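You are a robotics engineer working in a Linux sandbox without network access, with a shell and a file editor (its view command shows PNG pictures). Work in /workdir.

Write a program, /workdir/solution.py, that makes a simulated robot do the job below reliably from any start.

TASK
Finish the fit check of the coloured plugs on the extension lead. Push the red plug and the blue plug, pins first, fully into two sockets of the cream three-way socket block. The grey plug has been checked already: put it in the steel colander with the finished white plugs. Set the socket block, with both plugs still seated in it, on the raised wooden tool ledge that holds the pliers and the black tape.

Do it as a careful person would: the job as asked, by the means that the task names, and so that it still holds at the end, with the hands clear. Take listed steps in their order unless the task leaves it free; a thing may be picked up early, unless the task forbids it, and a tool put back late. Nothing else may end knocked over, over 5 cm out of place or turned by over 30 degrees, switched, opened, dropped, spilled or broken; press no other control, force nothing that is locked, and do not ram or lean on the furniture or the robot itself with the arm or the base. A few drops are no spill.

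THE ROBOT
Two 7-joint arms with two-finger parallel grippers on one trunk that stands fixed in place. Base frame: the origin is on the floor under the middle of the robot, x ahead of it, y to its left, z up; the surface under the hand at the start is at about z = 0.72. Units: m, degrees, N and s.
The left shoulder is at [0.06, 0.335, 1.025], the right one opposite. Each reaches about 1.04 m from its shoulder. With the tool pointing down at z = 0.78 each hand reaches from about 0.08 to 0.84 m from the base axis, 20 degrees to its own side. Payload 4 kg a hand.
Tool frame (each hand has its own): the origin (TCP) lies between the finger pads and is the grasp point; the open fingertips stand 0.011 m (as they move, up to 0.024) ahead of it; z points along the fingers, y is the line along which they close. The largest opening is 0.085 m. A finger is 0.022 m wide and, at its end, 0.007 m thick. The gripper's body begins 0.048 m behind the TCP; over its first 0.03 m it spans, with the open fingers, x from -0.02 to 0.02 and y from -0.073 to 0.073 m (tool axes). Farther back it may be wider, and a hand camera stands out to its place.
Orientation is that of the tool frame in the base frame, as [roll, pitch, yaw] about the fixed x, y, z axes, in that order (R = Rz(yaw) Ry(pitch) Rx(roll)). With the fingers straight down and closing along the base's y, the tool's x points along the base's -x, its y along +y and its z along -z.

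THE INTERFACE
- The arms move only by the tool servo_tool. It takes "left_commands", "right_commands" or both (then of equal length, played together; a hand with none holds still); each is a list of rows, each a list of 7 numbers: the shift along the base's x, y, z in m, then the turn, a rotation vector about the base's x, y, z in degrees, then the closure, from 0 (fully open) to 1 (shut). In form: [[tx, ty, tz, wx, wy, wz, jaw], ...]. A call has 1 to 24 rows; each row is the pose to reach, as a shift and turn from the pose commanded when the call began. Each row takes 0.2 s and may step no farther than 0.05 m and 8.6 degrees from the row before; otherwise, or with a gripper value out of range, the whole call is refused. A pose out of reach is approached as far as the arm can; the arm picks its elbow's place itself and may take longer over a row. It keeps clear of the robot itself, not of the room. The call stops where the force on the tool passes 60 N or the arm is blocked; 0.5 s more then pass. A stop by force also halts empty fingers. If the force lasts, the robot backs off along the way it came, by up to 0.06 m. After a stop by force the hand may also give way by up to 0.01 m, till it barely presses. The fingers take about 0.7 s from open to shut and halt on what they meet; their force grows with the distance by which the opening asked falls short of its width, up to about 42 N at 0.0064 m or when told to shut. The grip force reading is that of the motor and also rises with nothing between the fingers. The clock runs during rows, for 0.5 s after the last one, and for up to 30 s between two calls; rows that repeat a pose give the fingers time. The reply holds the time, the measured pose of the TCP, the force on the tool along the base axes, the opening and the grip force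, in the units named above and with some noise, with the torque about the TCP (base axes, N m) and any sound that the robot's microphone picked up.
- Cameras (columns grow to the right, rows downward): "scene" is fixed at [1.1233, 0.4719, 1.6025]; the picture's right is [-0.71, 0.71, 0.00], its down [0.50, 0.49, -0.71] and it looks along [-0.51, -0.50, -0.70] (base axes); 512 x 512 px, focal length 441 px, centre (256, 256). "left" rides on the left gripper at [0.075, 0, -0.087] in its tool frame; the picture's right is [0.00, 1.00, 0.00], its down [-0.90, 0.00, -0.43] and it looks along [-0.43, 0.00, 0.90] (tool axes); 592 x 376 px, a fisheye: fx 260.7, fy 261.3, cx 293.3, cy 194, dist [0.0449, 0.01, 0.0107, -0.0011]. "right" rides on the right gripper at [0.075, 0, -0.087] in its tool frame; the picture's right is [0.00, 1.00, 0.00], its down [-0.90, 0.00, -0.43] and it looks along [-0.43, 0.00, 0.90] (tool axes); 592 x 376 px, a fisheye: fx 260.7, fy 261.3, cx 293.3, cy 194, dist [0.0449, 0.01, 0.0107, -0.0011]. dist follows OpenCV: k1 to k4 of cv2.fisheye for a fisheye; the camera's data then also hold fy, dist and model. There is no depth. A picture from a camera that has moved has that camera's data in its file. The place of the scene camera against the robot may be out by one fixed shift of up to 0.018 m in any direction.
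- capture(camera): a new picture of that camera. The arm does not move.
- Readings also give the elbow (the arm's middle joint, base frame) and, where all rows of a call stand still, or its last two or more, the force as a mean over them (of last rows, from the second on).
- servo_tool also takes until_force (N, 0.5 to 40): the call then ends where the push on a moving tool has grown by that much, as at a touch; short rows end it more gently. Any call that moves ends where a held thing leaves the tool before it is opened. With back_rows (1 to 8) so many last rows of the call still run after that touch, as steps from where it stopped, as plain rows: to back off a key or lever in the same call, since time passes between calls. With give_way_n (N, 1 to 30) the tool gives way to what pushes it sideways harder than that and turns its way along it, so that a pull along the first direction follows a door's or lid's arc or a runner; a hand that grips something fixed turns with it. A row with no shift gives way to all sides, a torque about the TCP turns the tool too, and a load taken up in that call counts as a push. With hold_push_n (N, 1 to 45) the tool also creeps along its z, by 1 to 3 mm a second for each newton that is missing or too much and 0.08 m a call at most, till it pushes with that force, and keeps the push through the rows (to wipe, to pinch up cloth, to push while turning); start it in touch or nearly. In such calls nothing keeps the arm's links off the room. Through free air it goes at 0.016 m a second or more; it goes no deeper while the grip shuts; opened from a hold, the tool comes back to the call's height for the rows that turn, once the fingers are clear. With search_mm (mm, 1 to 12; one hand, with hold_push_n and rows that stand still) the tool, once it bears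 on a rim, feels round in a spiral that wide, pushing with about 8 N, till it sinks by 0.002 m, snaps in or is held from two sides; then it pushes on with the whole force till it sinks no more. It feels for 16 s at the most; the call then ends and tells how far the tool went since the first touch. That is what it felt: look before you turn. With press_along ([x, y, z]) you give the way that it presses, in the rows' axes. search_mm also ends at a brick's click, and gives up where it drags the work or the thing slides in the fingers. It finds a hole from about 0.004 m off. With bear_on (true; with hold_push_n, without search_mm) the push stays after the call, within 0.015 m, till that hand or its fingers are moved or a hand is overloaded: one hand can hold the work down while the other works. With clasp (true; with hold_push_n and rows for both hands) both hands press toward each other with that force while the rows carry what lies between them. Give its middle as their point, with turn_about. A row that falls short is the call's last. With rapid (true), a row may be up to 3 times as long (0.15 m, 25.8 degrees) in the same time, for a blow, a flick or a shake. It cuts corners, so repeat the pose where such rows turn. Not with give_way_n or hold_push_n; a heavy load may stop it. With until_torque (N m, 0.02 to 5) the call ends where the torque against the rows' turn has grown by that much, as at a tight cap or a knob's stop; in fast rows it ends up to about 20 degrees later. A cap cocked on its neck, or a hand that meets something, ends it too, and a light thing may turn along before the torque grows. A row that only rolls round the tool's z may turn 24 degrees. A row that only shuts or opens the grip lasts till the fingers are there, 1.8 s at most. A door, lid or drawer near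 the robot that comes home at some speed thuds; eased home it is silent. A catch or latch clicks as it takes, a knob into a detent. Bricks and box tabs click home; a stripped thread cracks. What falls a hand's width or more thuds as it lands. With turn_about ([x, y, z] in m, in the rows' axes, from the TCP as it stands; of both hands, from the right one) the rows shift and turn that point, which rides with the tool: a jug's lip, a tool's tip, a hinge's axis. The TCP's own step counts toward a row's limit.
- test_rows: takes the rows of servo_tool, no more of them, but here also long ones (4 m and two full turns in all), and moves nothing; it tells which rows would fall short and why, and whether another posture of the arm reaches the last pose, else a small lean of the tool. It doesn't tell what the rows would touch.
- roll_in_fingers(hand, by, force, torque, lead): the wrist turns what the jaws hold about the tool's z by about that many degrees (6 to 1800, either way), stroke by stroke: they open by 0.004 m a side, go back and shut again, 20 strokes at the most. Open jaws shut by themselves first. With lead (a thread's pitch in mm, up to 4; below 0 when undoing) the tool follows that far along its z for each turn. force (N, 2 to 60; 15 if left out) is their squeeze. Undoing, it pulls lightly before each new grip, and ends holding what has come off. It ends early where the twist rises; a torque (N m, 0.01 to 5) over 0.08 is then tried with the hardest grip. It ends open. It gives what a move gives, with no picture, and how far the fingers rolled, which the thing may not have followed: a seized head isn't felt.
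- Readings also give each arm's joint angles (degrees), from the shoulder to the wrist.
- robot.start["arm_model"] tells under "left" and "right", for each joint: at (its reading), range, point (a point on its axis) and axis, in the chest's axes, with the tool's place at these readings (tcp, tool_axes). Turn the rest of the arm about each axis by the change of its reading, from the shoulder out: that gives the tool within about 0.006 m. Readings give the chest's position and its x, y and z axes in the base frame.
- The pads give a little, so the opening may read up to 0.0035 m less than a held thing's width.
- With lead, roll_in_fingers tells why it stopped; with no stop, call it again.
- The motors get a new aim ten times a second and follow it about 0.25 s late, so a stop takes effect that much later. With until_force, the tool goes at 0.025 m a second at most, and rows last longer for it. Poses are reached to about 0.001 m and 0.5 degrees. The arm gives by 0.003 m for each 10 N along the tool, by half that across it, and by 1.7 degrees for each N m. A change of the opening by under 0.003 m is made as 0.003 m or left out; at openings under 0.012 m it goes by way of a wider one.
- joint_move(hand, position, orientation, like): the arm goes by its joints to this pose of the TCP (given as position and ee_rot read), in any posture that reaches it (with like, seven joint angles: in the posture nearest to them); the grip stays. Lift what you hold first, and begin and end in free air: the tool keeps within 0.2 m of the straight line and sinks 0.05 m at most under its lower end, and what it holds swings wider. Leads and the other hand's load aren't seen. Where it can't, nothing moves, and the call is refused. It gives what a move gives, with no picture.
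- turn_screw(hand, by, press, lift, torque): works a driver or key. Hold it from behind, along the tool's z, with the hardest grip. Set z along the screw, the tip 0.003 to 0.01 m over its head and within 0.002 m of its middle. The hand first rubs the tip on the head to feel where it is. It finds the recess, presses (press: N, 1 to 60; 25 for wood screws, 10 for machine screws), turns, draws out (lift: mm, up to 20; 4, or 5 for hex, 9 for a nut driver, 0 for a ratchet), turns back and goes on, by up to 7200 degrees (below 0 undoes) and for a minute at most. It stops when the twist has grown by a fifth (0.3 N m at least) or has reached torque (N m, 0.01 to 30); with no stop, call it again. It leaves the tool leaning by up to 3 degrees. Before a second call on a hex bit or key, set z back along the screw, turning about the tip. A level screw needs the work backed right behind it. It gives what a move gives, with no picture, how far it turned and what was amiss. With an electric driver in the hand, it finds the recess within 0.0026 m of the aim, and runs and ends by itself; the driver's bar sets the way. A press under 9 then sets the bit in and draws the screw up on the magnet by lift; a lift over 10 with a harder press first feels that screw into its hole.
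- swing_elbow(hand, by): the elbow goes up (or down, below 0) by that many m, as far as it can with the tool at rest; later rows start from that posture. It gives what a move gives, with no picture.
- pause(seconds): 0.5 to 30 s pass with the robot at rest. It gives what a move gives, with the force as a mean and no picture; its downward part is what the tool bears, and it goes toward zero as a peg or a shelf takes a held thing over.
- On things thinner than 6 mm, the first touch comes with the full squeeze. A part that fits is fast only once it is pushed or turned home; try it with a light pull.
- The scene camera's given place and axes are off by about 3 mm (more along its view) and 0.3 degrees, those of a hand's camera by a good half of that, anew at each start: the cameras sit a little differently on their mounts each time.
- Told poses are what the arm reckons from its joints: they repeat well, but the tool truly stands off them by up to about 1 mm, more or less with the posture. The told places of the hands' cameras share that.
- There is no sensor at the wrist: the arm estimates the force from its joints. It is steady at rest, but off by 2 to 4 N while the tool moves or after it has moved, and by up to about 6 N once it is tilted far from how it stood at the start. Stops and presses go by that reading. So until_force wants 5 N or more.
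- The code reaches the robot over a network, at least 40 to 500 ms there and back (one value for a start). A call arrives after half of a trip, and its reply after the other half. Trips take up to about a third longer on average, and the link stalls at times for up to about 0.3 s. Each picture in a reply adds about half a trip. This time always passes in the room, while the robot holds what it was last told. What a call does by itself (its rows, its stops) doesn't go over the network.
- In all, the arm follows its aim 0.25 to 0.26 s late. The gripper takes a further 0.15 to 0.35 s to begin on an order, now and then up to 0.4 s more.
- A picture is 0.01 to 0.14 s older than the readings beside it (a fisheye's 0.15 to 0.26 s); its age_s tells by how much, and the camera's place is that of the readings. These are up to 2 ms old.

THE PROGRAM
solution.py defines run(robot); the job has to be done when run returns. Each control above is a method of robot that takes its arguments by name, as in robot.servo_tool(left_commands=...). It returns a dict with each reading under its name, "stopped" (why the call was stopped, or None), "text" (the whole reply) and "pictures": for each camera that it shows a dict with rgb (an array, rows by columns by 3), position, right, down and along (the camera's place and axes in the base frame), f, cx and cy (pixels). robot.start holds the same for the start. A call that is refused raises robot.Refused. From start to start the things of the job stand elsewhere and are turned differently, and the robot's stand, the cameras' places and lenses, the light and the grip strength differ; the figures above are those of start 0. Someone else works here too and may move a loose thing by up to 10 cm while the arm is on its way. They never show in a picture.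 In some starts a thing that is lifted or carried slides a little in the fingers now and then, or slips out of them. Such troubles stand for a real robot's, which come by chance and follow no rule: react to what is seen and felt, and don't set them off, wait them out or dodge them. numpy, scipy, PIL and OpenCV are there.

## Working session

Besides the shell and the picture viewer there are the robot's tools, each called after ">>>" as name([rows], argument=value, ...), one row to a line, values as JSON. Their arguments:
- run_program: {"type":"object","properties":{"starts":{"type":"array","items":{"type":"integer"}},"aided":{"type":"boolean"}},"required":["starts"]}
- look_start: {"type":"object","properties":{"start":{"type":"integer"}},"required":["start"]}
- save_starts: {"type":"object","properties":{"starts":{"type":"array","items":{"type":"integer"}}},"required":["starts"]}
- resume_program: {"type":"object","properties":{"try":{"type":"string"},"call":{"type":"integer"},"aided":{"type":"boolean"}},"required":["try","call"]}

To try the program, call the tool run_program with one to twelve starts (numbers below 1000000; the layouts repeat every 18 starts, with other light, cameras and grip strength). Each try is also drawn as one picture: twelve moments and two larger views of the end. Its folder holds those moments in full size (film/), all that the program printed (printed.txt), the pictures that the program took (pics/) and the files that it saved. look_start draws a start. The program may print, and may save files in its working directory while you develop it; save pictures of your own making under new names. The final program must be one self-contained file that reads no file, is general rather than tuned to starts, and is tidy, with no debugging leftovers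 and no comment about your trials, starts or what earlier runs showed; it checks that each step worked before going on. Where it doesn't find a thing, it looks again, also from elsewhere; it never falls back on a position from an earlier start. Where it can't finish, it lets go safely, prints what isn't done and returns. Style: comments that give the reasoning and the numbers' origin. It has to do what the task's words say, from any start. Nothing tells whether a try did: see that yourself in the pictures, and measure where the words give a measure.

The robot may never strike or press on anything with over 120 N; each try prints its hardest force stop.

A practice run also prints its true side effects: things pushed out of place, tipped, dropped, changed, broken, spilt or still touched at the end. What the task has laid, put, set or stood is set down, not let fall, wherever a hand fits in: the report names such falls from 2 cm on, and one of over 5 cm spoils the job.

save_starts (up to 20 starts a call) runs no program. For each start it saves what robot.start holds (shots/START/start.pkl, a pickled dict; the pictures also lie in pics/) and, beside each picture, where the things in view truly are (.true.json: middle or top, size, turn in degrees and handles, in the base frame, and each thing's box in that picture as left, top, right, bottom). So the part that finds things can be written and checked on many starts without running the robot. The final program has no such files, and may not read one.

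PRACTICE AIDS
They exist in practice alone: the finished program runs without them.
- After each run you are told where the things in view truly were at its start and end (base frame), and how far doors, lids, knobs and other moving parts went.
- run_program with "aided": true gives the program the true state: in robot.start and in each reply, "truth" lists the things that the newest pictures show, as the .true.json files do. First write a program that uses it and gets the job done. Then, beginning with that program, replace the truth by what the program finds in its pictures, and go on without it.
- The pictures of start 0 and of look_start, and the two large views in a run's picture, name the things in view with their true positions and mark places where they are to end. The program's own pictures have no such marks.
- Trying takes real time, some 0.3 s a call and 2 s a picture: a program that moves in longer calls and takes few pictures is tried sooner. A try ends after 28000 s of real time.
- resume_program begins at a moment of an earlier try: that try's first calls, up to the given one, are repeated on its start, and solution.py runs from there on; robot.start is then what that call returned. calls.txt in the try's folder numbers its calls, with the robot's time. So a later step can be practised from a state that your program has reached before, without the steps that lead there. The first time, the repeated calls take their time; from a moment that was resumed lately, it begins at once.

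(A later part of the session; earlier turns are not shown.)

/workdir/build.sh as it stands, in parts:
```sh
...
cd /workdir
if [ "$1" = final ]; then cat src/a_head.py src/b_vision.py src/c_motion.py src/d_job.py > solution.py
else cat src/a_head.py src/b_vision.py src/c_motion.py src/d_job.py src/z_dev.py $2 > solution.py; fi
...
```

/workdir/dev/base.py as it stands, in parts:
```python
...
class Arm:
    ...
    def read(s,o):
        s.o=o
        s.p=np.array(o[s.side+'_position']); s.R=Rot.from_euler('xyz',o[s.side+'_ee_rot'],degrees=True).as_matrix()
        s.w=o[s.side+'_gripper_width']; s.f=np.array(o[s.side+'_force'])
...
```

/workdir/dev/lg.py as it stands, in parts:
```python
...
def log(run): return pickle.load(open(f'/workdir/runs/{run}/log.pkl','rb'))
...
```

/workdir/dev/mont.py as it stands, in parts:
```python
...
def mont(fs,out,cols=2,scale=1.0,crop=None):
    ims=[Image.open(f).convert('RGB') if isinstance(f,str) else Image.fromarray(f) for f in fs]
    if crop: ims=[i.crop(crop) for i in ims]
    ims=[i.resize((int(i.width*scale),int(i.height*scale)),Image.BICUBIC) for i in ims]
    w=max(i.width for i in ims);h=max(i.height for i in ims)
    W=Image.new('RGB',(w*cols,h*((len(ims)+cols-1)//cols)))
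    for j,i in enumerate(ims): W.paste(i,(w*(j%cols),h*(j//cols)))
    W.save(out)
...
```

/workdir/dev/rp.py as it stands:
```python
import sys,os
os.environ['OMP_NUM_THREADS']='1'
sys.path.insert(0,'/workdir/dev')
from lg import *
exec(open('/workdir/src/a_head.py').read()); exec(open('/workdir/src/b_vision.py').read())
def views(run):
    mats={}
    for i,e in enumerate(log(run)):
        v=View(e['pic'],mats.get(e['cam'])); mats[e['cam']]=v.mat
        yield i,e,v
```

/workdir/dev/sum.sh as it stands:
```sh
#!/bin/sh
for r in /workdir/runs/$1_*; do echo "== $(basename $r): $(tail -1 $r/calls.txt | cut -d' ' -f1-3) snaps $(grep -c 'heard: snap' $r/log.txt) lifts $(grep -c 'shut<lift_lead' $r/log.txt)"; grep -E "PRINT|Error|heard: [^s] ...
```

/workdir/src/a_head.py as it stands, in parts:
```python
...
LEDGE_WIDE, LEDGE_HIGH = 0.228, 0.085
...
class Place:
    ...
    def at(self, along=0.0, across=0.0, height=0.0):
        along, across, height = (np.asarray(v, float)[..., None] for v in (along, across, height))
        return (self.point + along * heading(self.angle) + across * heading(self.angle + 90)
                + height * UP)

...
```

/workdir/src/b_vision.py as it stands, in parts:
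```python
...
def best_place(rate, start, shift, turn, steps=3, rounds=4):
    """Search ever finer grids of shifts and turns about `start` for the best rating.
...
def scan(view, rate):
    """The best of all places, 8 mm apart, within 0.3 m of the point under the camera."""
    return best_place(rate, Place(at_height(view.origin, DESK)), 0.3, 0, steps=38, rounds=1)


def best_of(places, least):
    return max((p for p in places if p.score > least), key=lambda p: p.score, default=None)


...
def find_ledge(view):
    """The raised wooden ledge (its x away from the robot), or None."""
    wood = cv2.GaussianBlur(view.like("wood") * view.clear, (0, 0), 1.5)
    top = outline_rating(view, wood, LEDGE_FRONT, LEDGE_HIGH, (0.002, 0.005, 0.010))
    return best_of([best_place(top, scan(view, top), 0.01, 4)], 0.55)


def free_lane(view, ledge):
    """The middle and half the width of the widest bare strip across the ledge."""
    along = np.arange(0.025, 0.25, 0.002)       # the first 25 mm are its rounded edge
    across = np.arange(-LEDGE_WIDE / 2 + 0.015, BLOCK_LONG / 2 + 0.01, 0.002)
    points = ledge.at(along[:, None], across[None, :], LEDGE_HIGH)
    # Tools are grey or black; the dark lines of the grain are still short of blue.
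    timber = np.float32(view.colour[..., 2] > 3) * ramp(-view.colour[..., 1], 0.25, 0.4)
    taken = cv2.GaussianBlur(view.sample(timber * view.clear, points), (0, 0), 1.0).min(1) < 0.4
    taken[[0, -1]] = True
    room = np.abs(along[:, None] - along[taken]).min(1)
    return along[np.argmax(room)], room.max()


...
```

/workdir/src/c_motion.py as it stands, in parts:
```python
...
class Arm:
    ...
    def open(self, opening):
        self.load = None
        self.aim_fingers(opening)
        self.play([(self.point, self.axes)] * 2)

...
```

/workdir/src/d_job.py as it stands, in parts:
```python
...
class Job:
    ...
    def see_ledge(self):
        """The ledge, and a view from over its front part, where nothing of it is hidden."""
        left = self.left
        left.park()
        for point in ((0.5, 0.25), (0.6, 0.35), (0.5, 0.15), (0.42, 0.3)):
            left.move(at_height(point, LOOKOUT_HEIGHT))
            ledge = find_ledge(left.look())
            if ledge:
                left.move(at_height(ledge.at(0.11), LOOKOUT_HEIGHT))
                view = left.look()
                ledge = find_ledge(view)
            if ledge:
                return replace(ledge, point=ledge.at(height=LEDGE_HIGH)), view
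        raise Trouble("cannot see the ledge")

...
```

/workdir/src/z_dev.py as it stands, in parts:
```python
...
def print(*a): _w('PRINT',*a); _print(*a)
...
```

>>> run_program(starts=[54,56,62,65,66,69,70,58], aided=true)

```text
start 54: the program ran to its end; ended at 304 s after 156 calls; force stops 0; side effects: none; picture: runs/015_start54/film.png
truly, at the start (base frame, m): red plug middle [0.55, 0.025, 0.727], turned -90.0 degrees; three-way socket block middle [0.614, -0.169, 0.73], turned 22.0 degrees; blue plug middle [0.55, -0.075, 0.727], turned -90.0 degrees; grey plug middle [0.6, -0.3, 0.727], turned -90.0 degrees; steel colander middle [0.825, -0.194, 0.763], turned -117.0 degrees; tool ledge top [0.65, 0.275, 0.805], turned -90.0 degrees; pliers handle middle [0.647, 0.244, 0.81], turned to 0.0 degrees (shut 0.0, open 36.0); steel pliers middle [0.652, 0.232, 0.809], turned -90.0 degrees; insulating tape roll middle [0.714, 0.271, 0.814], turned -70.0 degrees; black screwdriver middle [0.666, 0.32, 0.814], turned 95.0 degrees; glass cup middle [0.766, 0.239, 0.839], turned -90.0 degrees; extension cord middle [0.635, -0.029, 0.727]; plug cover middle [0.733, 0.07, 0.731], turned 48.0 degrees; white plug middle [0.787, 0.07, 0.761], turned 172.0 degrees; left box flap middle [0.847, 0.149, 0.79], turned to 204.0 degrees (shut 0.0, open 204.0); white plug middle [0.809, 0.098, 0.746], turned 135.0 degrees
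truly, at the end (base frame, m): red plug middle [0.628, -0.191, 0.751], turned -158.0 degrees; three-way socket block middle [0.617, -0.165, 0.73], turned 22.0 degrees; blue plug middle [0.607, -0.139, 0.751], turned -158.0 degrees; grey plug middle [0.804, -0.193, 0.738], turned -91.0 degrees; steel colander middle [0.825, -0.194, 0.763], turned -117.0 degrees; tool ledge top [0.65, 0.275, 0.805], turned -90.0 degrees; pliers handle middle [0.647, 0.244, 0.81], turned to 0.0 degrees (shut 0.0, open 36.0); steel pliers middle [0.652, 0.232, 0.809], turned -90.0 degrees; black screwdriver middle [0.666, 0.32, 0.814], turned 95.0 degrees; insulating tape roll middle [0.714, 0.271, 0.814], turned -70.0 degrees; glass cup middle [0.766, 0.239, 0.839], turned -90.0 degrees; green plug middle [0.58, -0.45, 0.727], turned -90.0 degrees; stripped cord end middle [0.72, 0.083, 0.727], turned 48.0 degrees; white plug middle [0.769, -0.171, 0.741], turned 155.0 degrees; extension cord middle [0.622, -0.046, 0.726]; white plug middle [0.797, -0.25, 0.737], turned 85.0 degrees
truly, parts that move: pliers handle turns from 0 (shut) to 36 (open) degrees: 0 at the start, 0 to 0 on the way, 0 at the end; left box flap turns from 0 (shut) to 204 (open) degrees: 204 at the start, 204 to 204 on the way, 204 at the end; right box flap turns from 0 (shut) to 212 (open) degrees: 212 at the start, 212 to 212 on the way, 212 at the end
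trying to set the socket block on the ledge: cannot see a free place on the ledge
trying to set the socket block on the ledge: cannot see a free place on the ledge
trying to set the socket block on the ledge: cannot see a free place on the ledge
trying to set the socket block on the ledge: cannot see a free place on the ledge
trying to set the socket block on the ledge: cannot see a free place on the ledge
trying to set the socket block on the ledge: cannot see a free place on the ledge
not done: set the socket block on the ledge

start 56: the program ran to its end; ended at 290 s after 151 calls; force stops 0; side effects: none; picture: runs/015_start56/film.png
truly, at the start (base frame, m): red plug middle [0.55, 0.075, 0.727], turned -90.0 degrees; three-way socket block middle [0.594, 0.026, 0.73], turned -92.0 degrees; blue plug middle [0.55, -0.025, 0.727], turned -90.0 degrees; grey plug middle [0.6, -0.25, 0.727], turned -90.0 degrees; steel colander middle [0.825, -0.144, 0.763], turned -117.0 degrees; tool ledge top [0.65, 0.325, 0.805], turned -90.0 degrees; pliers handle middle [0.647, 0.294, 0.81], turned to 0.0 degrees (shut 0.0, open 36.0); steel pliers middle [0.652, 0.282, 0.809], turned -90.0 degrees; insulating tape roll middle [0.714, 0.321, 0.814], turned -70.0 degrees; black screwdriver middle [0.666, 0.37, 0.814], turned 95.0 degrees; glass cup middle [0.766, 0.289, 0.839], turned -90.0 degrees; extension cord middle [0.538, 0.096, 0.698]; green plug middle [0.58, -0.4, 0.727], turned -90.0 degrees; plug cover middle [0.733, 0.12, 0.731], turned 48.0 degrees; lead plug middle [0.733, 0.12, 0.724], turned 48.0 degrees; white plug middle [0.787, 0.12, 0.761], turned 172.0 degrees
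truly, at the end (base frame, m): red plug middle [0.567, 0.026, 0.751], turned -92.0 degrees; three-way socket block middle [0.595, 0.025, 0.73], turned -92.0 degrees; blue plug middle [0.623, 0.024, 0.751], turned -92.0 degrees; grey plug middle [0.803, -0.149, 0.744], turned -87.0 degrees; steel colander middle [0.825, -0.144, 0.763], turned -117.0 degrees; tool ledge top [0.65, 0.325, 0.805], turned -90.0 degrees; pliers handle middle [0.647, 0.294, 0.81], turned to 0.0 degrees (shut 0.0, open 36.0); steel pliers middle [0.652, 0.282, 0.809], turned -90.0 degrees; black screwdriver middle [0.666, 0.37, 0.814], turned 95.0 degrees; insulating tape roll middle [0.714, 0.321, 0.814], turned -70.0 degrees; green plug middle [0.58, -0.4, 0.727], turned -90.0 degrees; glass cup middle [0.766, 0.289, 0.839], turned -90.0 degrees; extension cord middle [0.541, 0.105, 0.697]; stripped cord end middle [0.721, 0.134, 0.727], turned 43.0 degrees; plug cover middle [0.733, 0.121, 0.731], turned 43.0 degrees; orange tester screwdriver middle [0.71, -0.434, 0.726], turned 0.0 degrees
truly, parts that move: pliers handle turns from 0 (shut) to 36 (open) degrees: 0 at the start, 0 to 0 on the way, 0 at the end; right box flap turns from 0 (shut) to 212 (open) degrees: 212 at the start, 212 to 212 on the way, 212 at the end; left box flap turns from 0 (shut) to 204 (open) degrees: 204 at the start, 204 to 204 on the way, 204 at the end
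trying to set the socket block on the ledge: cannot see a free place on the ledge
trying to set the socket block on the ledge: cannot see a free place on the ledge
trying to set the socket block on the ledge: cannot see a free place on the ledge
trying to set the socket block on the ledge: cannot see a free place on the ledge
trying to set the socket block on the ledge: cannot see a free place on the ledge
trying to set the socket block on the ledge: cannot see a free place on the ledge
not done: set the socket block on the ledge

start 62: the program ran to its end; ended at 199 s after 130 calls; force stops 0; side effects: none; picture: runs/015_start62/film.png
truly, at the start (base frame, m): red plug middle [0.55, 0.025, 0.727], turned -90.0 degrees; three-way socket block middle [0.603, -0.152, 0.73], turned 149.0 degrees; blue plug middle [0.55, -0.075, 0.727], turned -90.0 degrees; grey plug middle [0.6, -0.3, 0.727], turned -90.0 degrees; steel colander middle [0.825, -0.194, 0.763], turned -117.0 degrees; tool ledge top [0.65, 0.275, 0.805], turned -90.0 degrees; pliers handle middle [0.647, 0.244, 0.81], turned to 0.0 degrees (shut 0.0, open 36.0); steel pliers middle [0.652, 0.232, 0.809], turned -90.0 degrees; insulating tape roll middle [0.714, 0.271, 0.814], turned -70.0 degrees; black screwdriver middle [0.666, 0.32, 0.814], turned 95.0 degrees; glass cup middle [0.766, 0.239, 0.839], turned -90.0 degrees; extension cord middle [0.519, 0.104, 0.672]; plug cover middle [0.733, 0.07, 0.731], turned 48.0 degrees; lead plug middle [0.733, 0.07, 0.724], turned 48.0 degrees; white plug middle [0.787, 0.07, 0.761], turned 172.0 degrees; white plug middle [0.809, 0.098, 0.746], turned 135.0 degrees
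truly, at the end (base frame, m): red plug middle [0.619, -0.126, 0.751], turned 149.0 degrees; three-way socket block middle [0.604, -0.15, 0.73], turned 149.0 degrees; blue plug middle [0.591, -0.175, 0.751], turned 149.0 degrees; grey plug middle [0.813, -0.197, 0.742], turned -98.0 degrees; steel colander middle [0.825, -0.194, 0.763], turned -117.0 degrees; tool ledge top [0.65, 0.275, 0.805], turned -90.0 degrees; pliers handle middle [0.647, 0.244, 0.81], turned to 0.0 degrees (shut 0.0, open 36.0); steel pliers middle [0.652, 0.232, 0.809], turned -90.0 degrees; black screwdriver middle [0.666, 0.32, 0.814], turned 95.0 degrees; insulating tape roll middle [0.714, 0.271, 0.814], turned -70.0 degrees; glass cup middle [0.766, 0.239, 0.839], turned -90.0 degrees; green plug middle [0.58, -0.45, 0.727], turned -90.0 degrees; extension cord middle [0.519, 0.104, 0.672]; stripped cord end middle [0.72, 0.083, 0.727], turned 48.0 degrees; white plug middle [0.772, -0.171, 0.74], turned 161.0 degrees; white plug middle [0.797, -0.25, 0.737], turned 85.0 degrees
truly, parts that move: pliers handle turns from 0 (shut) to 36 (open) degrees: 0 at the start, 0 to 0 on the way, 0 at the end; right box flap turns from 0 (shut) to 212 (open) degrees: 212 at the start, 212 to 212 on the way, 212 at the end; left box flap turns from 0 (shut) to 204 (open) degrees: 204 at the start, 204 to 204 on the way, 204 at the end
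trying to set the socket block on the ledge: cannot see a free place on the ledge
trying to set the socket block on the ledge: cannot see a free place on the ledge
trying to set the socket block on the ledge: cannot see a free place on the ledge
trying to set the socket block on the ledge: cannot see a free place on the ledge
trying to set the socket block on the ledge: cannot see a free place on the ledge
trying to set the socket block on the ledge: cannot see a free place on the ledge
not done: set the socket block on the ledge

start 65: the program ran to its end; ended at 220 s after 130 calls; force stops 0; side effects: none; picture: runs/015_start65/film.png
truly, at the start (base frame, m): red plug middle [0.55, 0.075, 0.727], turned -90.0 degrees; three-way socket block middle [0.496, -0.104, 0.73], turned 51.0 degrees; blue plug middle [0.55, -0.025, 0.727], turned -90.0 degrees; grey plug middle [0.6, -0.25, 0.727], turned -90.0 degrees; steel colander middle [0.825, -0.144, 0.763], turned -117.0 degrees; tool ledge top [0.65, 0.325, 0.805], turned -90.0 degrees; pliers handle middle [0.647, 0.294, 0.81], turned to 0.0 degrees (shut 0.0, open 36.0); steel pliers middle [0.652, 0.282, 0.809], turned -90.0 degrees; insulating tape roll middle [0.714, 0.321, 0.814], turned -70.0 degrees; black screwdriver middle [0.666, 0.37, 0.814], turned 95.0 degrees; glass cup middle [0.766, 0.289, 0.839], turned -90.0 degrees; extension cord middle [0.518, 0.1, 0.689]; plug cover middle [0.733, 0.12, 0.731], turned 48.0 degrees; lead plug middle [0.733, 0.12, 0.724], turned 48.0 degrees; white plug middle [0.787, 0.12, 0.761], turned 172.0 degrees; left box flap middle [0.847, 0.198, 0.79], turned to 204.0 degrees (shut 0.0, open 204.0)
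truly, at the end (base frame, m): red plug middle [0.519, -0.122, 0.751], turned -129.0 degrees; three-way socket block middle [0.497, -0.104, 0.73], turned 51.0 degrees; blue plug middle [0.476, -0.086, 0.751], turned -129.0 degrees; grey plug middle [0.808, -0.144, 0.741], turned -94.0 degrees; steel colander middle [0.825, -0.144, 0.763], turned -117.0 degrees; tool ledge top [0.65, 0.325, 0.805], turned -90.0 degrees; pliers handle middle [0.647, 0.294, 0.81], turned to 0.0 degrees (shut 0.0, open 36.0); steel pliers middle [0.652, 0.282, 0.809], turned -90.0 degrees; black screwdriver middle [0.666, 0.37, 0.814], turned 95.0 degrees; insulating tape roll middle [0.714, 0.321, 0.814], turned -70.0 degrees; green plug middle [0.58, -0.4, 0.727], turned -90.0 degrees; glass cup middle [0.766, 0.289, 0.839], turned -90.0 degrees; extension cord middle [0.519, 0.1, 0.689]; stripped cord end middle [0.72, 0.133, 0.727], turned 48.0 degrees; plug cover middle [0.733, 0.12, 0.731], turned 48.0 degrees; orange tester screwdriver middle [0.71, -0.434, 0.726], turned 0.0 degrees
truly, parts that move: pliers handle turns from 0 (shut) to 36 (open) degrees: 0 at the start, 0 to 0 on the way, 0 at the end; left box flap turns from 0 (shut) to 204 (open) degrees: 204 at the start, 204 to 204 on the way, 204 at the end; right box flap turns from 0 (shut) to 212 (open) degrees: 212 at the start, 212 to 212 on the way, 212 at the end
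trying to set the socket block on the ledge: cannot see a free place on the ledge
trying to set the socket block on the ledge: cannot see a free place on the ledge
trying to set the socket block on the ledge: cannot see a free place on the ledge
trying to set the socket block on the ledge: cannot see a free place on the ledge
trying to set the socket block on the ledge: cannot see a free place on the ledge
trying to set the socket block on the ledge: cannot see a free place on the ledge
not done: set the socket block on the ledge

start 66: the program ran to its end; ended at 233 s after 130 calls; force stops 0; side effects: none; picture: runs/015_start66/film.png
truly, at the start (base frame, m): red plug middle [0.5, 0.075, 0.727], turned -90.0 degrees; three-way socket block middle [0.469, -0.117, 0.73], turned 127.0 degrees; blue plug middle [0.5, -0.025, 0.727], turned -90.0 degrees; grey plug middle [0.55, -0.25, 0.727], turned -90.0 degrees; steel colander middle [0.775, -0.144, 0.763], turned -117.0 degrees; tool ledge top [0.6, 0.325, 0.805], turned -90.0 degrees; pliers handle middle [0.597, 0.294, 0.81], turned to 0.0 degrees (shut 0.0, open 36.0); steel pliers middle [0.602, 0.282, 0.809], turned -90.0 degrees; green plug middle [0.53, -0.4, 0.727], turned -90.0 degrees; white plug middle [0.722, -0.121, 0.74], turned 161.0 degrees; white plug middle [0.747, -0.2, 0.737], turned 85.0 degrees; white plug middle [0.728, -0.159, 0.733], turned -151.0 degrees; insulating tape roll middle [0.664, 0.321, 0.814], turned -70.0 degrees; glass cup middle [0.716, 0.289, 0.839], turned -90.0 degrees; extension cord middle [0.465, 0.137, 0.674]; black screwdriver middle [0.616, 0.37, 0.814], turned 95.0 degrees
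truly, at the end (base frame, m): red plug middle [0.494, -0.099, 0.751], turned 127.0 degrees; three-way socket block middle [0.471, -0.116, 0.73], turned 127.0 degrees; blue plug middle [0.449, -0.133, 0.751], turned 127.0 degrees; grey plug middle [0.761, -0.146, 0.743], turned -93.0 degrees; steel colander middle [0.775, -0.144, 0.763], turned -117.0 degrees; tool ledge top [0.6, 0.325, 0.805], turned -90.0 degrees; pliers handle middle [0.597, 0.294, 0.81], turned to 0.0 degrees (shut 0.0, open 36.0); steel pliers middle [0.602, 0.282, 0.809], turned -90.0 degrees; insulating tape roll middle [0.664, 0.321, 0.814], turned -70.0 degrees; black screwdriver middle [0.616, 0.37, 0.814], turned 95.0 degrees; glass cup middle [0.716, 0.289, 0.839], turned -90.0 degrees; green plug middle [0.53, -0.4, 0.727], turned -90.0 degrees; extension cord middle [0.465, 0.136, 0.674]; plug cover middle [0.683, 0.12, 0.731], turned 48.0 degrees; orange tester screwdriver middle [0.66, -0.434, 0.726], turned 0.0 degrees; lead plug middle [0.683, 0.12, 0.724], turned 48.0 degrees
truly, parts that move: pliers handle turns from 0 (shut) to 36 (open) degrees: 0 at the start, 0 to 0 on the way, 0 at the end; right box flap turns from 0 (shut) to 212 (open) degrees: 212 at the start, 212 to 212 on the way, 212 at the end; left box flap turns from 0 (shut) to 204 (open) degrees: 204 at the start, 204 to 204 on the way, 204 at the end
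trying to set the socket block on the ledge: cannot see a free place on the ledge
trying to set the socket block on the ledge: cannot see a free place on the ledge
trying to set the socket block on the ledge: cannot see a free place on the ledge
trying to set the socket block on the ledge: cannot see a free place on the ledge
trying to set the socket block on the ledge: cannot see a free place on the ledge
trying to set the socket block on the ledge: cannot see a free place on the ledge
not done: set the socket block on the ledge

start 69: the program ran to its end; ended at 227 s after 130 calls; force stops 0; side effects: none; picture: runs/015_start69/film.png
truly, at the start (base frame, m): red plug middle [0.5, 0.075, 0.727], turned -90.0 degrees; three-way socket block middle [0.463, -0.11, 0.73], turned -178.0 degrees; blue plug middle [0.5, -0.025, 0.727], turned -90.0 degrees; grey plug middle [0.55, -0.25, 0.727], turned -90.0 degrees; steel colander middle [0.775, -0.144, 0.763], turned -117.0 degrees; tool ledge top [0.6, 0.325, 0.805], turned -90.0 degrees; pliers handle middle [0.597, 0.294, 0.81], turned to 0.0 degrees (shut 0.0, open 36.0); steel pliers middle [0.602, 0.282, 0.809], turned -90.0 degrees; green plug middle [0.53, -0.4, 0.727], turned -90.0 degrees; extension cord middle [0.464, 0.123, 0.678]; insulating tape roll middle [0.664, 0.321, 0.814], turned -70.0 degrees; glass cup middle [0.716, 0.289, 0.839], turned -90.0 degrees; black screwdriver middle [0.616, 0.37, 0.814], turned 95.0 degrees; plug cover middle [0.683, 0.12, 0.731], turned 48.0 degrees; orange tester screwdriver middle [0.66, -0.434, 0.726], turned 0.0 degrees; white plug middle [0.747, -0.2, 0.737], turned 85.0 degrees
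truly, at the end (base frame, m): red plug middle [0.462, -0.082, 0.751], turned -178.0 degrees; three-way socket block middle [0.463, -0.11, 0.73], turned -178.0 degrees; blue plug middle [0.464, -0.138, 0.751], turned -178.0 degrees; grey plug middle [0.758, -0.146, 0.744], turned -99.0 degrees; steel colander middle [0.775, -0.144, 0.763], turned -117.0 degrees; tool ledge top [0.6, 0.325, 0.805], turned -90.0 degrees; pliers handle middle [0.597, 0.294, 0.81], turned to 0.0 degrees (shut 0.0, open 36.0); steel pliers middle [0.602, 0.282, 0.809], turned -90.0 degrees; insulating tape roll middle [0.664, 0.321, 0.814], turned -70.0 degrees; black screwdriver middle [0.616, 0.37, 0.814], turned 95.0 degrees; glass cup middle [0.716, 0.289, 0.839], turned -90.0 degrees; green plug middle [0.53, -0.4, 0.727], turned -90.0 degrees; extension cord middle [0.464, 0.122, 0.678]; plug cover middle [0.683, 0.12, 0.731], turned 48.0 degrees; orange tester screwdriver middle [0.66, -0.434, 0.726], turned 0.0 degrees; lead plug middle [0.683, 0.12, 0.724], turned 48.0 degrees
truly, parts that move: pliers handle turns from 0 (shut) to 36 (open) degrees: 0 at the start, 0 to 0 on the way, 0 at the end; right box flap turns from 0 (shut) to 212 (open) degrees: 212 at the start, 212 to 212 on the way, 212 at the end; left box flap turns from 0 (shut) to 204 (open) degrees: 204 at the start, 204 to 204 on the way, 204 at the end
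trying to set the socket block on the ledge: cannot see a free place on the ledge
trying to set the socket block on the ledge: cannot see a free place on the ledge
trying to set the socket block on the ledge: cannot see a free place on the ledge
trying to set the socket block on the ledge: cannot see a free place on the ledge
trying to set the socket block on the ledge: cannot see a free place on the ledge
trying to set the socket block on the ledge: cannot see a free place on the ledge
not done: set the socket block on the ledge

start 70: the program ran to its end; ended at 187 s after 130 calls; force stops 0; side effects: none; picture: runs/015_start70/film.png
truly, at the start (base frame, m): red plug middle [0.45, -0.025, 0.727], turned -90.0 degrees; three-way socket block middle [0.429, -0.209, 0.73], turned 34.0 degrees; blue plug middle [0.45, -0.125, 0.727], turned -90.0 degrees; grey plug middle [0.5, -0.35, 0.727], turned -90.0 degrees; steel colander middle [0.725, -0.244, 0.763], turned -117.0 degrees; tool ledge top [0.55, 0.225, 0.805], turned -90.0 degrees; steel pliers middle [0.552, 0.182, 0.809], turned -90.0 degrees; pliers handle middle [0.547, 0.194, 0.81], turned to 0.0 degrees (shut 0.0, open 36.0); glass cup middle [0.666, 0.189, 0.839], turned -90.0 degrees; insulating tape roll middle [0.614, 0.221, 0.814], turned -70.0 degrees; black screwdriver middle [0.566, 0.27, 0.814], turned 95.0 degrees; white plug middle [0.687, 0.02, 0.761], turned 172.0 degrees; left box flap middle [0.747, 0.099, 0.79], turned to 204.0 degrees (shut 0.0, open 204.0); plug cover middle [0.633, 0.02, 0.731], turned 48.0 degrees; white plug middle [0.733, 0.041, 0.76], turned 100.0 degrees; white plug middle [0.709, 0.048, 0.746], turned 135.0 degrees
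truly, at the end (base frame, m): red plug middle [0.444, -0.233, 0.751], turned -146.0 degrees; three-way socket block middle [0.428, -0.21, 0.73], turned 34.0 degrees; blue plug middle [0.413, -0.186, 0.751], turned -146.0 degrees; grey plug middle [0.709, -0.243, 0.744], turned -97.0 degrees; steel colander middle [0.725, -0.244, 0.763], turned -117.0 degrees; tool ledge top [0.55, 0.225, 0.805], turned -90.0 degrees; pliers handle middle [0.547, 0.194, 0.81], turned to 0.0 degrees (shut 0.0, open 36.0); black screwdriver middle [0.566, 0.27, 0.814], turned 95.0 degrees; steel pliers middle [0.552, 0.182, 0.809], turned -90.0 degrees; insulating tape roll middle [0.614, 0.221, 0.814], turned -70.0 degrees; glass cup middle [0.666, 0.189, 0.839], turned -90.0 degrees; white plug middle [0.671, -0.221, 0.74], turned 160.0 degrees; white plug middle [0.697, -0.3, 0.737], turned 85.0 degrees; white plug middle [0.678, -0.259, 0.732], turned -151.0 degrees; green plug middle [0.48, -0.5, 0.727], turned -90.0 degrees; white plug middle [0.714, -0.192, 0.735], turned 140.0 degrees
truly, parts that move: pliers handle turns from 0 (shut) to 36 (open) degrees: 0 at the start, 0 to 0 on the way, 0 at the end; left box flap turns from 0 (shut) to 204 (open) degrees: 204 at the start, 204 to 204 on the way, 204 at the end; right box flap turns from 0 (shut) to 212 (open) degrees: 212 at the start, 212 to 212 on the way, 212 at the end
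trying to set the socket block on the ledge: cannot see a free place on the ledge
trying to set the socket block on the ledge: cannot see a free place on the ledge
trying to set the socket block on the ledge: cannot see a free place on the ledge
trying to set the socket block on the ledge: cannot see a free place on the ledge
trying to set the socket block on the ledge: cannot see a free place on the ledge
trying to set the socket block on the ledge: cannot see a free place on the ledge
not done: set the socket block on the ledge

start 58: the program ran to its end; ended at 225 s after 127 calls; force stops 0; side effects: none; picture: runs/015_start58/film.png
truly, at the start (base frame, m): red plug middle [0.5, 0.025, 0.727], turned -90.0 degrees; three-way socket block middle [0.546, -0.175, 0.73], turned -17.0 degrees; blue plug middle [0.5, -0.075, 0.727], turned -90.0 degrees; grey plug middle [0.55, -0.3, 0.727], turned -90.0 degrees; steel colander middle [0.775, -0.194, 0.763], turned -117.0 degrees; tool ledge top [0.6, 0.275, 0.805], turned -90.0 degrees; steel pliers middle [0.602, 0.232, 0.809], turned -90.0 degrees; pliers handle middle [0.597, 0.244, 0.81], turned to 0.0 degrees (shut 0.0, open 36.0); insulating tape roll middle [0.664, 0.271, 0.814], turned -70.0 degrees; extension cord middle [0.453, 0.007, 0.677]; glass cup middle [0.716, 0.239, 0.839], turned -90.0 degrees; black screwdriver middle [0.616, 0.32, 0.814], turned 95.0 degrees; plug cover middle [0.683, 0.07, 0.731], turned 48.0 degrees; lead plug middle [0.683, 0.07, 0.724], turned 48.0 degrees; white plug middle [0.737, 0.07, 0.761], turned 172.0 degrees; white plug middle [0.739, 0.026, 0.746], turned 1.0 degrees
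truly, at the end (base frame, m): red plug middle [0.539, -0.202, 0.751], turned 164.0 degrees; three-way socket block middle [0.547, -0.174, 0.73], turned -16.0 degrees; blue plug middle [0.555, -0.148, 0.751], turned 164.0 degrees; grey plug middle [0.761, -0.193, 0.744], turned -97.0 degrees; steel colander middle [0.775, -0.194, 0.763], turned -117.0 degrees; tool ledge top [0.6, 0.275, 0.805], turned -90.0 degrees; pliers handle middle [0.597, 0.244, 0.81], turned to 0.0 degrees (shut 0.0, open 36.0); steel pliers middle [0.602, 0.232, 0.809], turned -90.0 degrees; black screwdriver middle [0.616, 0.32, 0.814], turned 95.0 degrees; insulating tape roll middle [0.664, 0.271, 0.814], turned -70.0 degrees; glass cup middle [0.716, 0.239, 0.839], turned -90.0 degrees; green plug middle [0.53, -0.45, 0.727], turned -90.0 degrees; white plug middle [0.747, -0.25, 0.737], turned 85.0 degrees; white plug middle [0.722, -0.171, 0.74], turned 161.0 degrees; white plug middle [0.728, -0.209, 0.732], turned -151.0 degrees; plug cover middle [0.683, 0.07, 0.731], turned 48.0 degrees
truly, parts that move: pliers handle turns from 0 (shut) to 36 (open) degrees: 0 at the start, 0 to 0 on the way, 0 at the end; left box flap turns from 0 (shut) to 204 (open) degrees: 204 at the start, 204 to 204 on the way, 204 at the end; right box flap turns from 0 (shut) to 212 (open) degrees: 212 at the start, 212 to 212 on the way, 212 at the end
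trying to set the socket block on the ledge: cannot see a free place on the ledge
trying to set the socket block on the ledge: cannot see a free place on the ledge
trying to set the socket block on the ledge: cannot see a free place on the ledge
trying to set the socket block on the ledge: cannot see a free place on the ledge
trying to set the socket block on the ledge: cannot see a free place on the ledge
trying to set the socket block on the ledge: cannot see a free place on the ledge
not done: set the socket block on the ledge
```

```bash
cd /workdir && sed -i 's/points = ledge.at(along\[:, None\], across\[None, :\], LEDGE_HIGH)/points = ledge.at(along[:, None], across[None, :])/' src/b_vision.py && python3 - <<'E'
s=open('src/b_vision.py').read()
s=s.replace('''    """The raised wooden ledge (its x away from the robot), or None."""''','''    """The top of the raised wooden ledge (its x away from the robot), or None."""''')
s=s.replace('''    return best_of([best_place(top, scan(view, top), 0.01, 4)], 0.55)''','''    foot = best_place(top, scan(view, top), 0.01, 4)
    return best_of([replace(foot, point=foot.at(height=LEDGE_HIGH))], 0.55)''')
open('src/b_vision.py','w').write(s)
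s=open('src/d_job.py').read()
s=s.replace("return replace(ledge, point=ledge.at(height=LEDGE_HIGH)), view","return ledge, view")
open('src/d_job.py','w').write(s)
E
./build.sh dev; dev/sum.sh 015 1 | grep ==; grep -h "lead_mark\|lead_on_top.*n[0-9]" runs/015_*/log.txt | tr -s ' ' | tr '\n' ';'; python3 - <<'E'
exec(open('dev/rp.py').read())
from mont import mont
ims=[]
for run in ('015_start54','015_start56'):
    L=log(run); U=[e for e in L if e['tag'].startswith('close_in<uncover<seat')]
    print(len(U)); ims+=[e['pic']['rgb'] for e in U][:4]
mont(ims,'pics/m.png',2,1.1,(0,0,592,260))
E
```

```text
1258 solution.py
== 015_start54: 156 303.3 s snaps 2 lifts 2
== 015_start56: 151 289.8 s snaps 2 lifts 1
== 015_start58: 127 225.2 s snaps 2 lifts 0
== 015_start62: 130 199.3 s snaps 2 lifts 0
== 015_start65: 130 220.1 s snaps 2 lifts 0
== 015_start66: 130 232.6 s snaps 2 lifts 0
== 015_start69: 130 227.1 s snaps 2 lifts 0
== 015_start70: 130 186.6 s snaps 2 lifts 0
 = lead_on_top block n288 -0.183..0.741; = lead_on_top block n45 -0.211..0.741; = lead_mark 1 0.3257; = lead_mark -1 0.0762; = lead_on_top block n327 0.027..0.741; = lead_mark 1 0.0505; = lead_mark -1 0.4243; = lead_mark 1 0.0477; = lead_mark -1 0.3824; = lead_mark 1 0.3929; = lead_mark -1 0.0427; = lead_mark 1 0.4955; = lead_mark -1 0.157; = lead_mark 1 0.2586; = lead_mark -1 0.0195; = lead_mark 1 0.0462; = lead_mark -1 0.3294; = lead_mark 1 0.3663; = lead_mark -1 0.0994;4
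3
```

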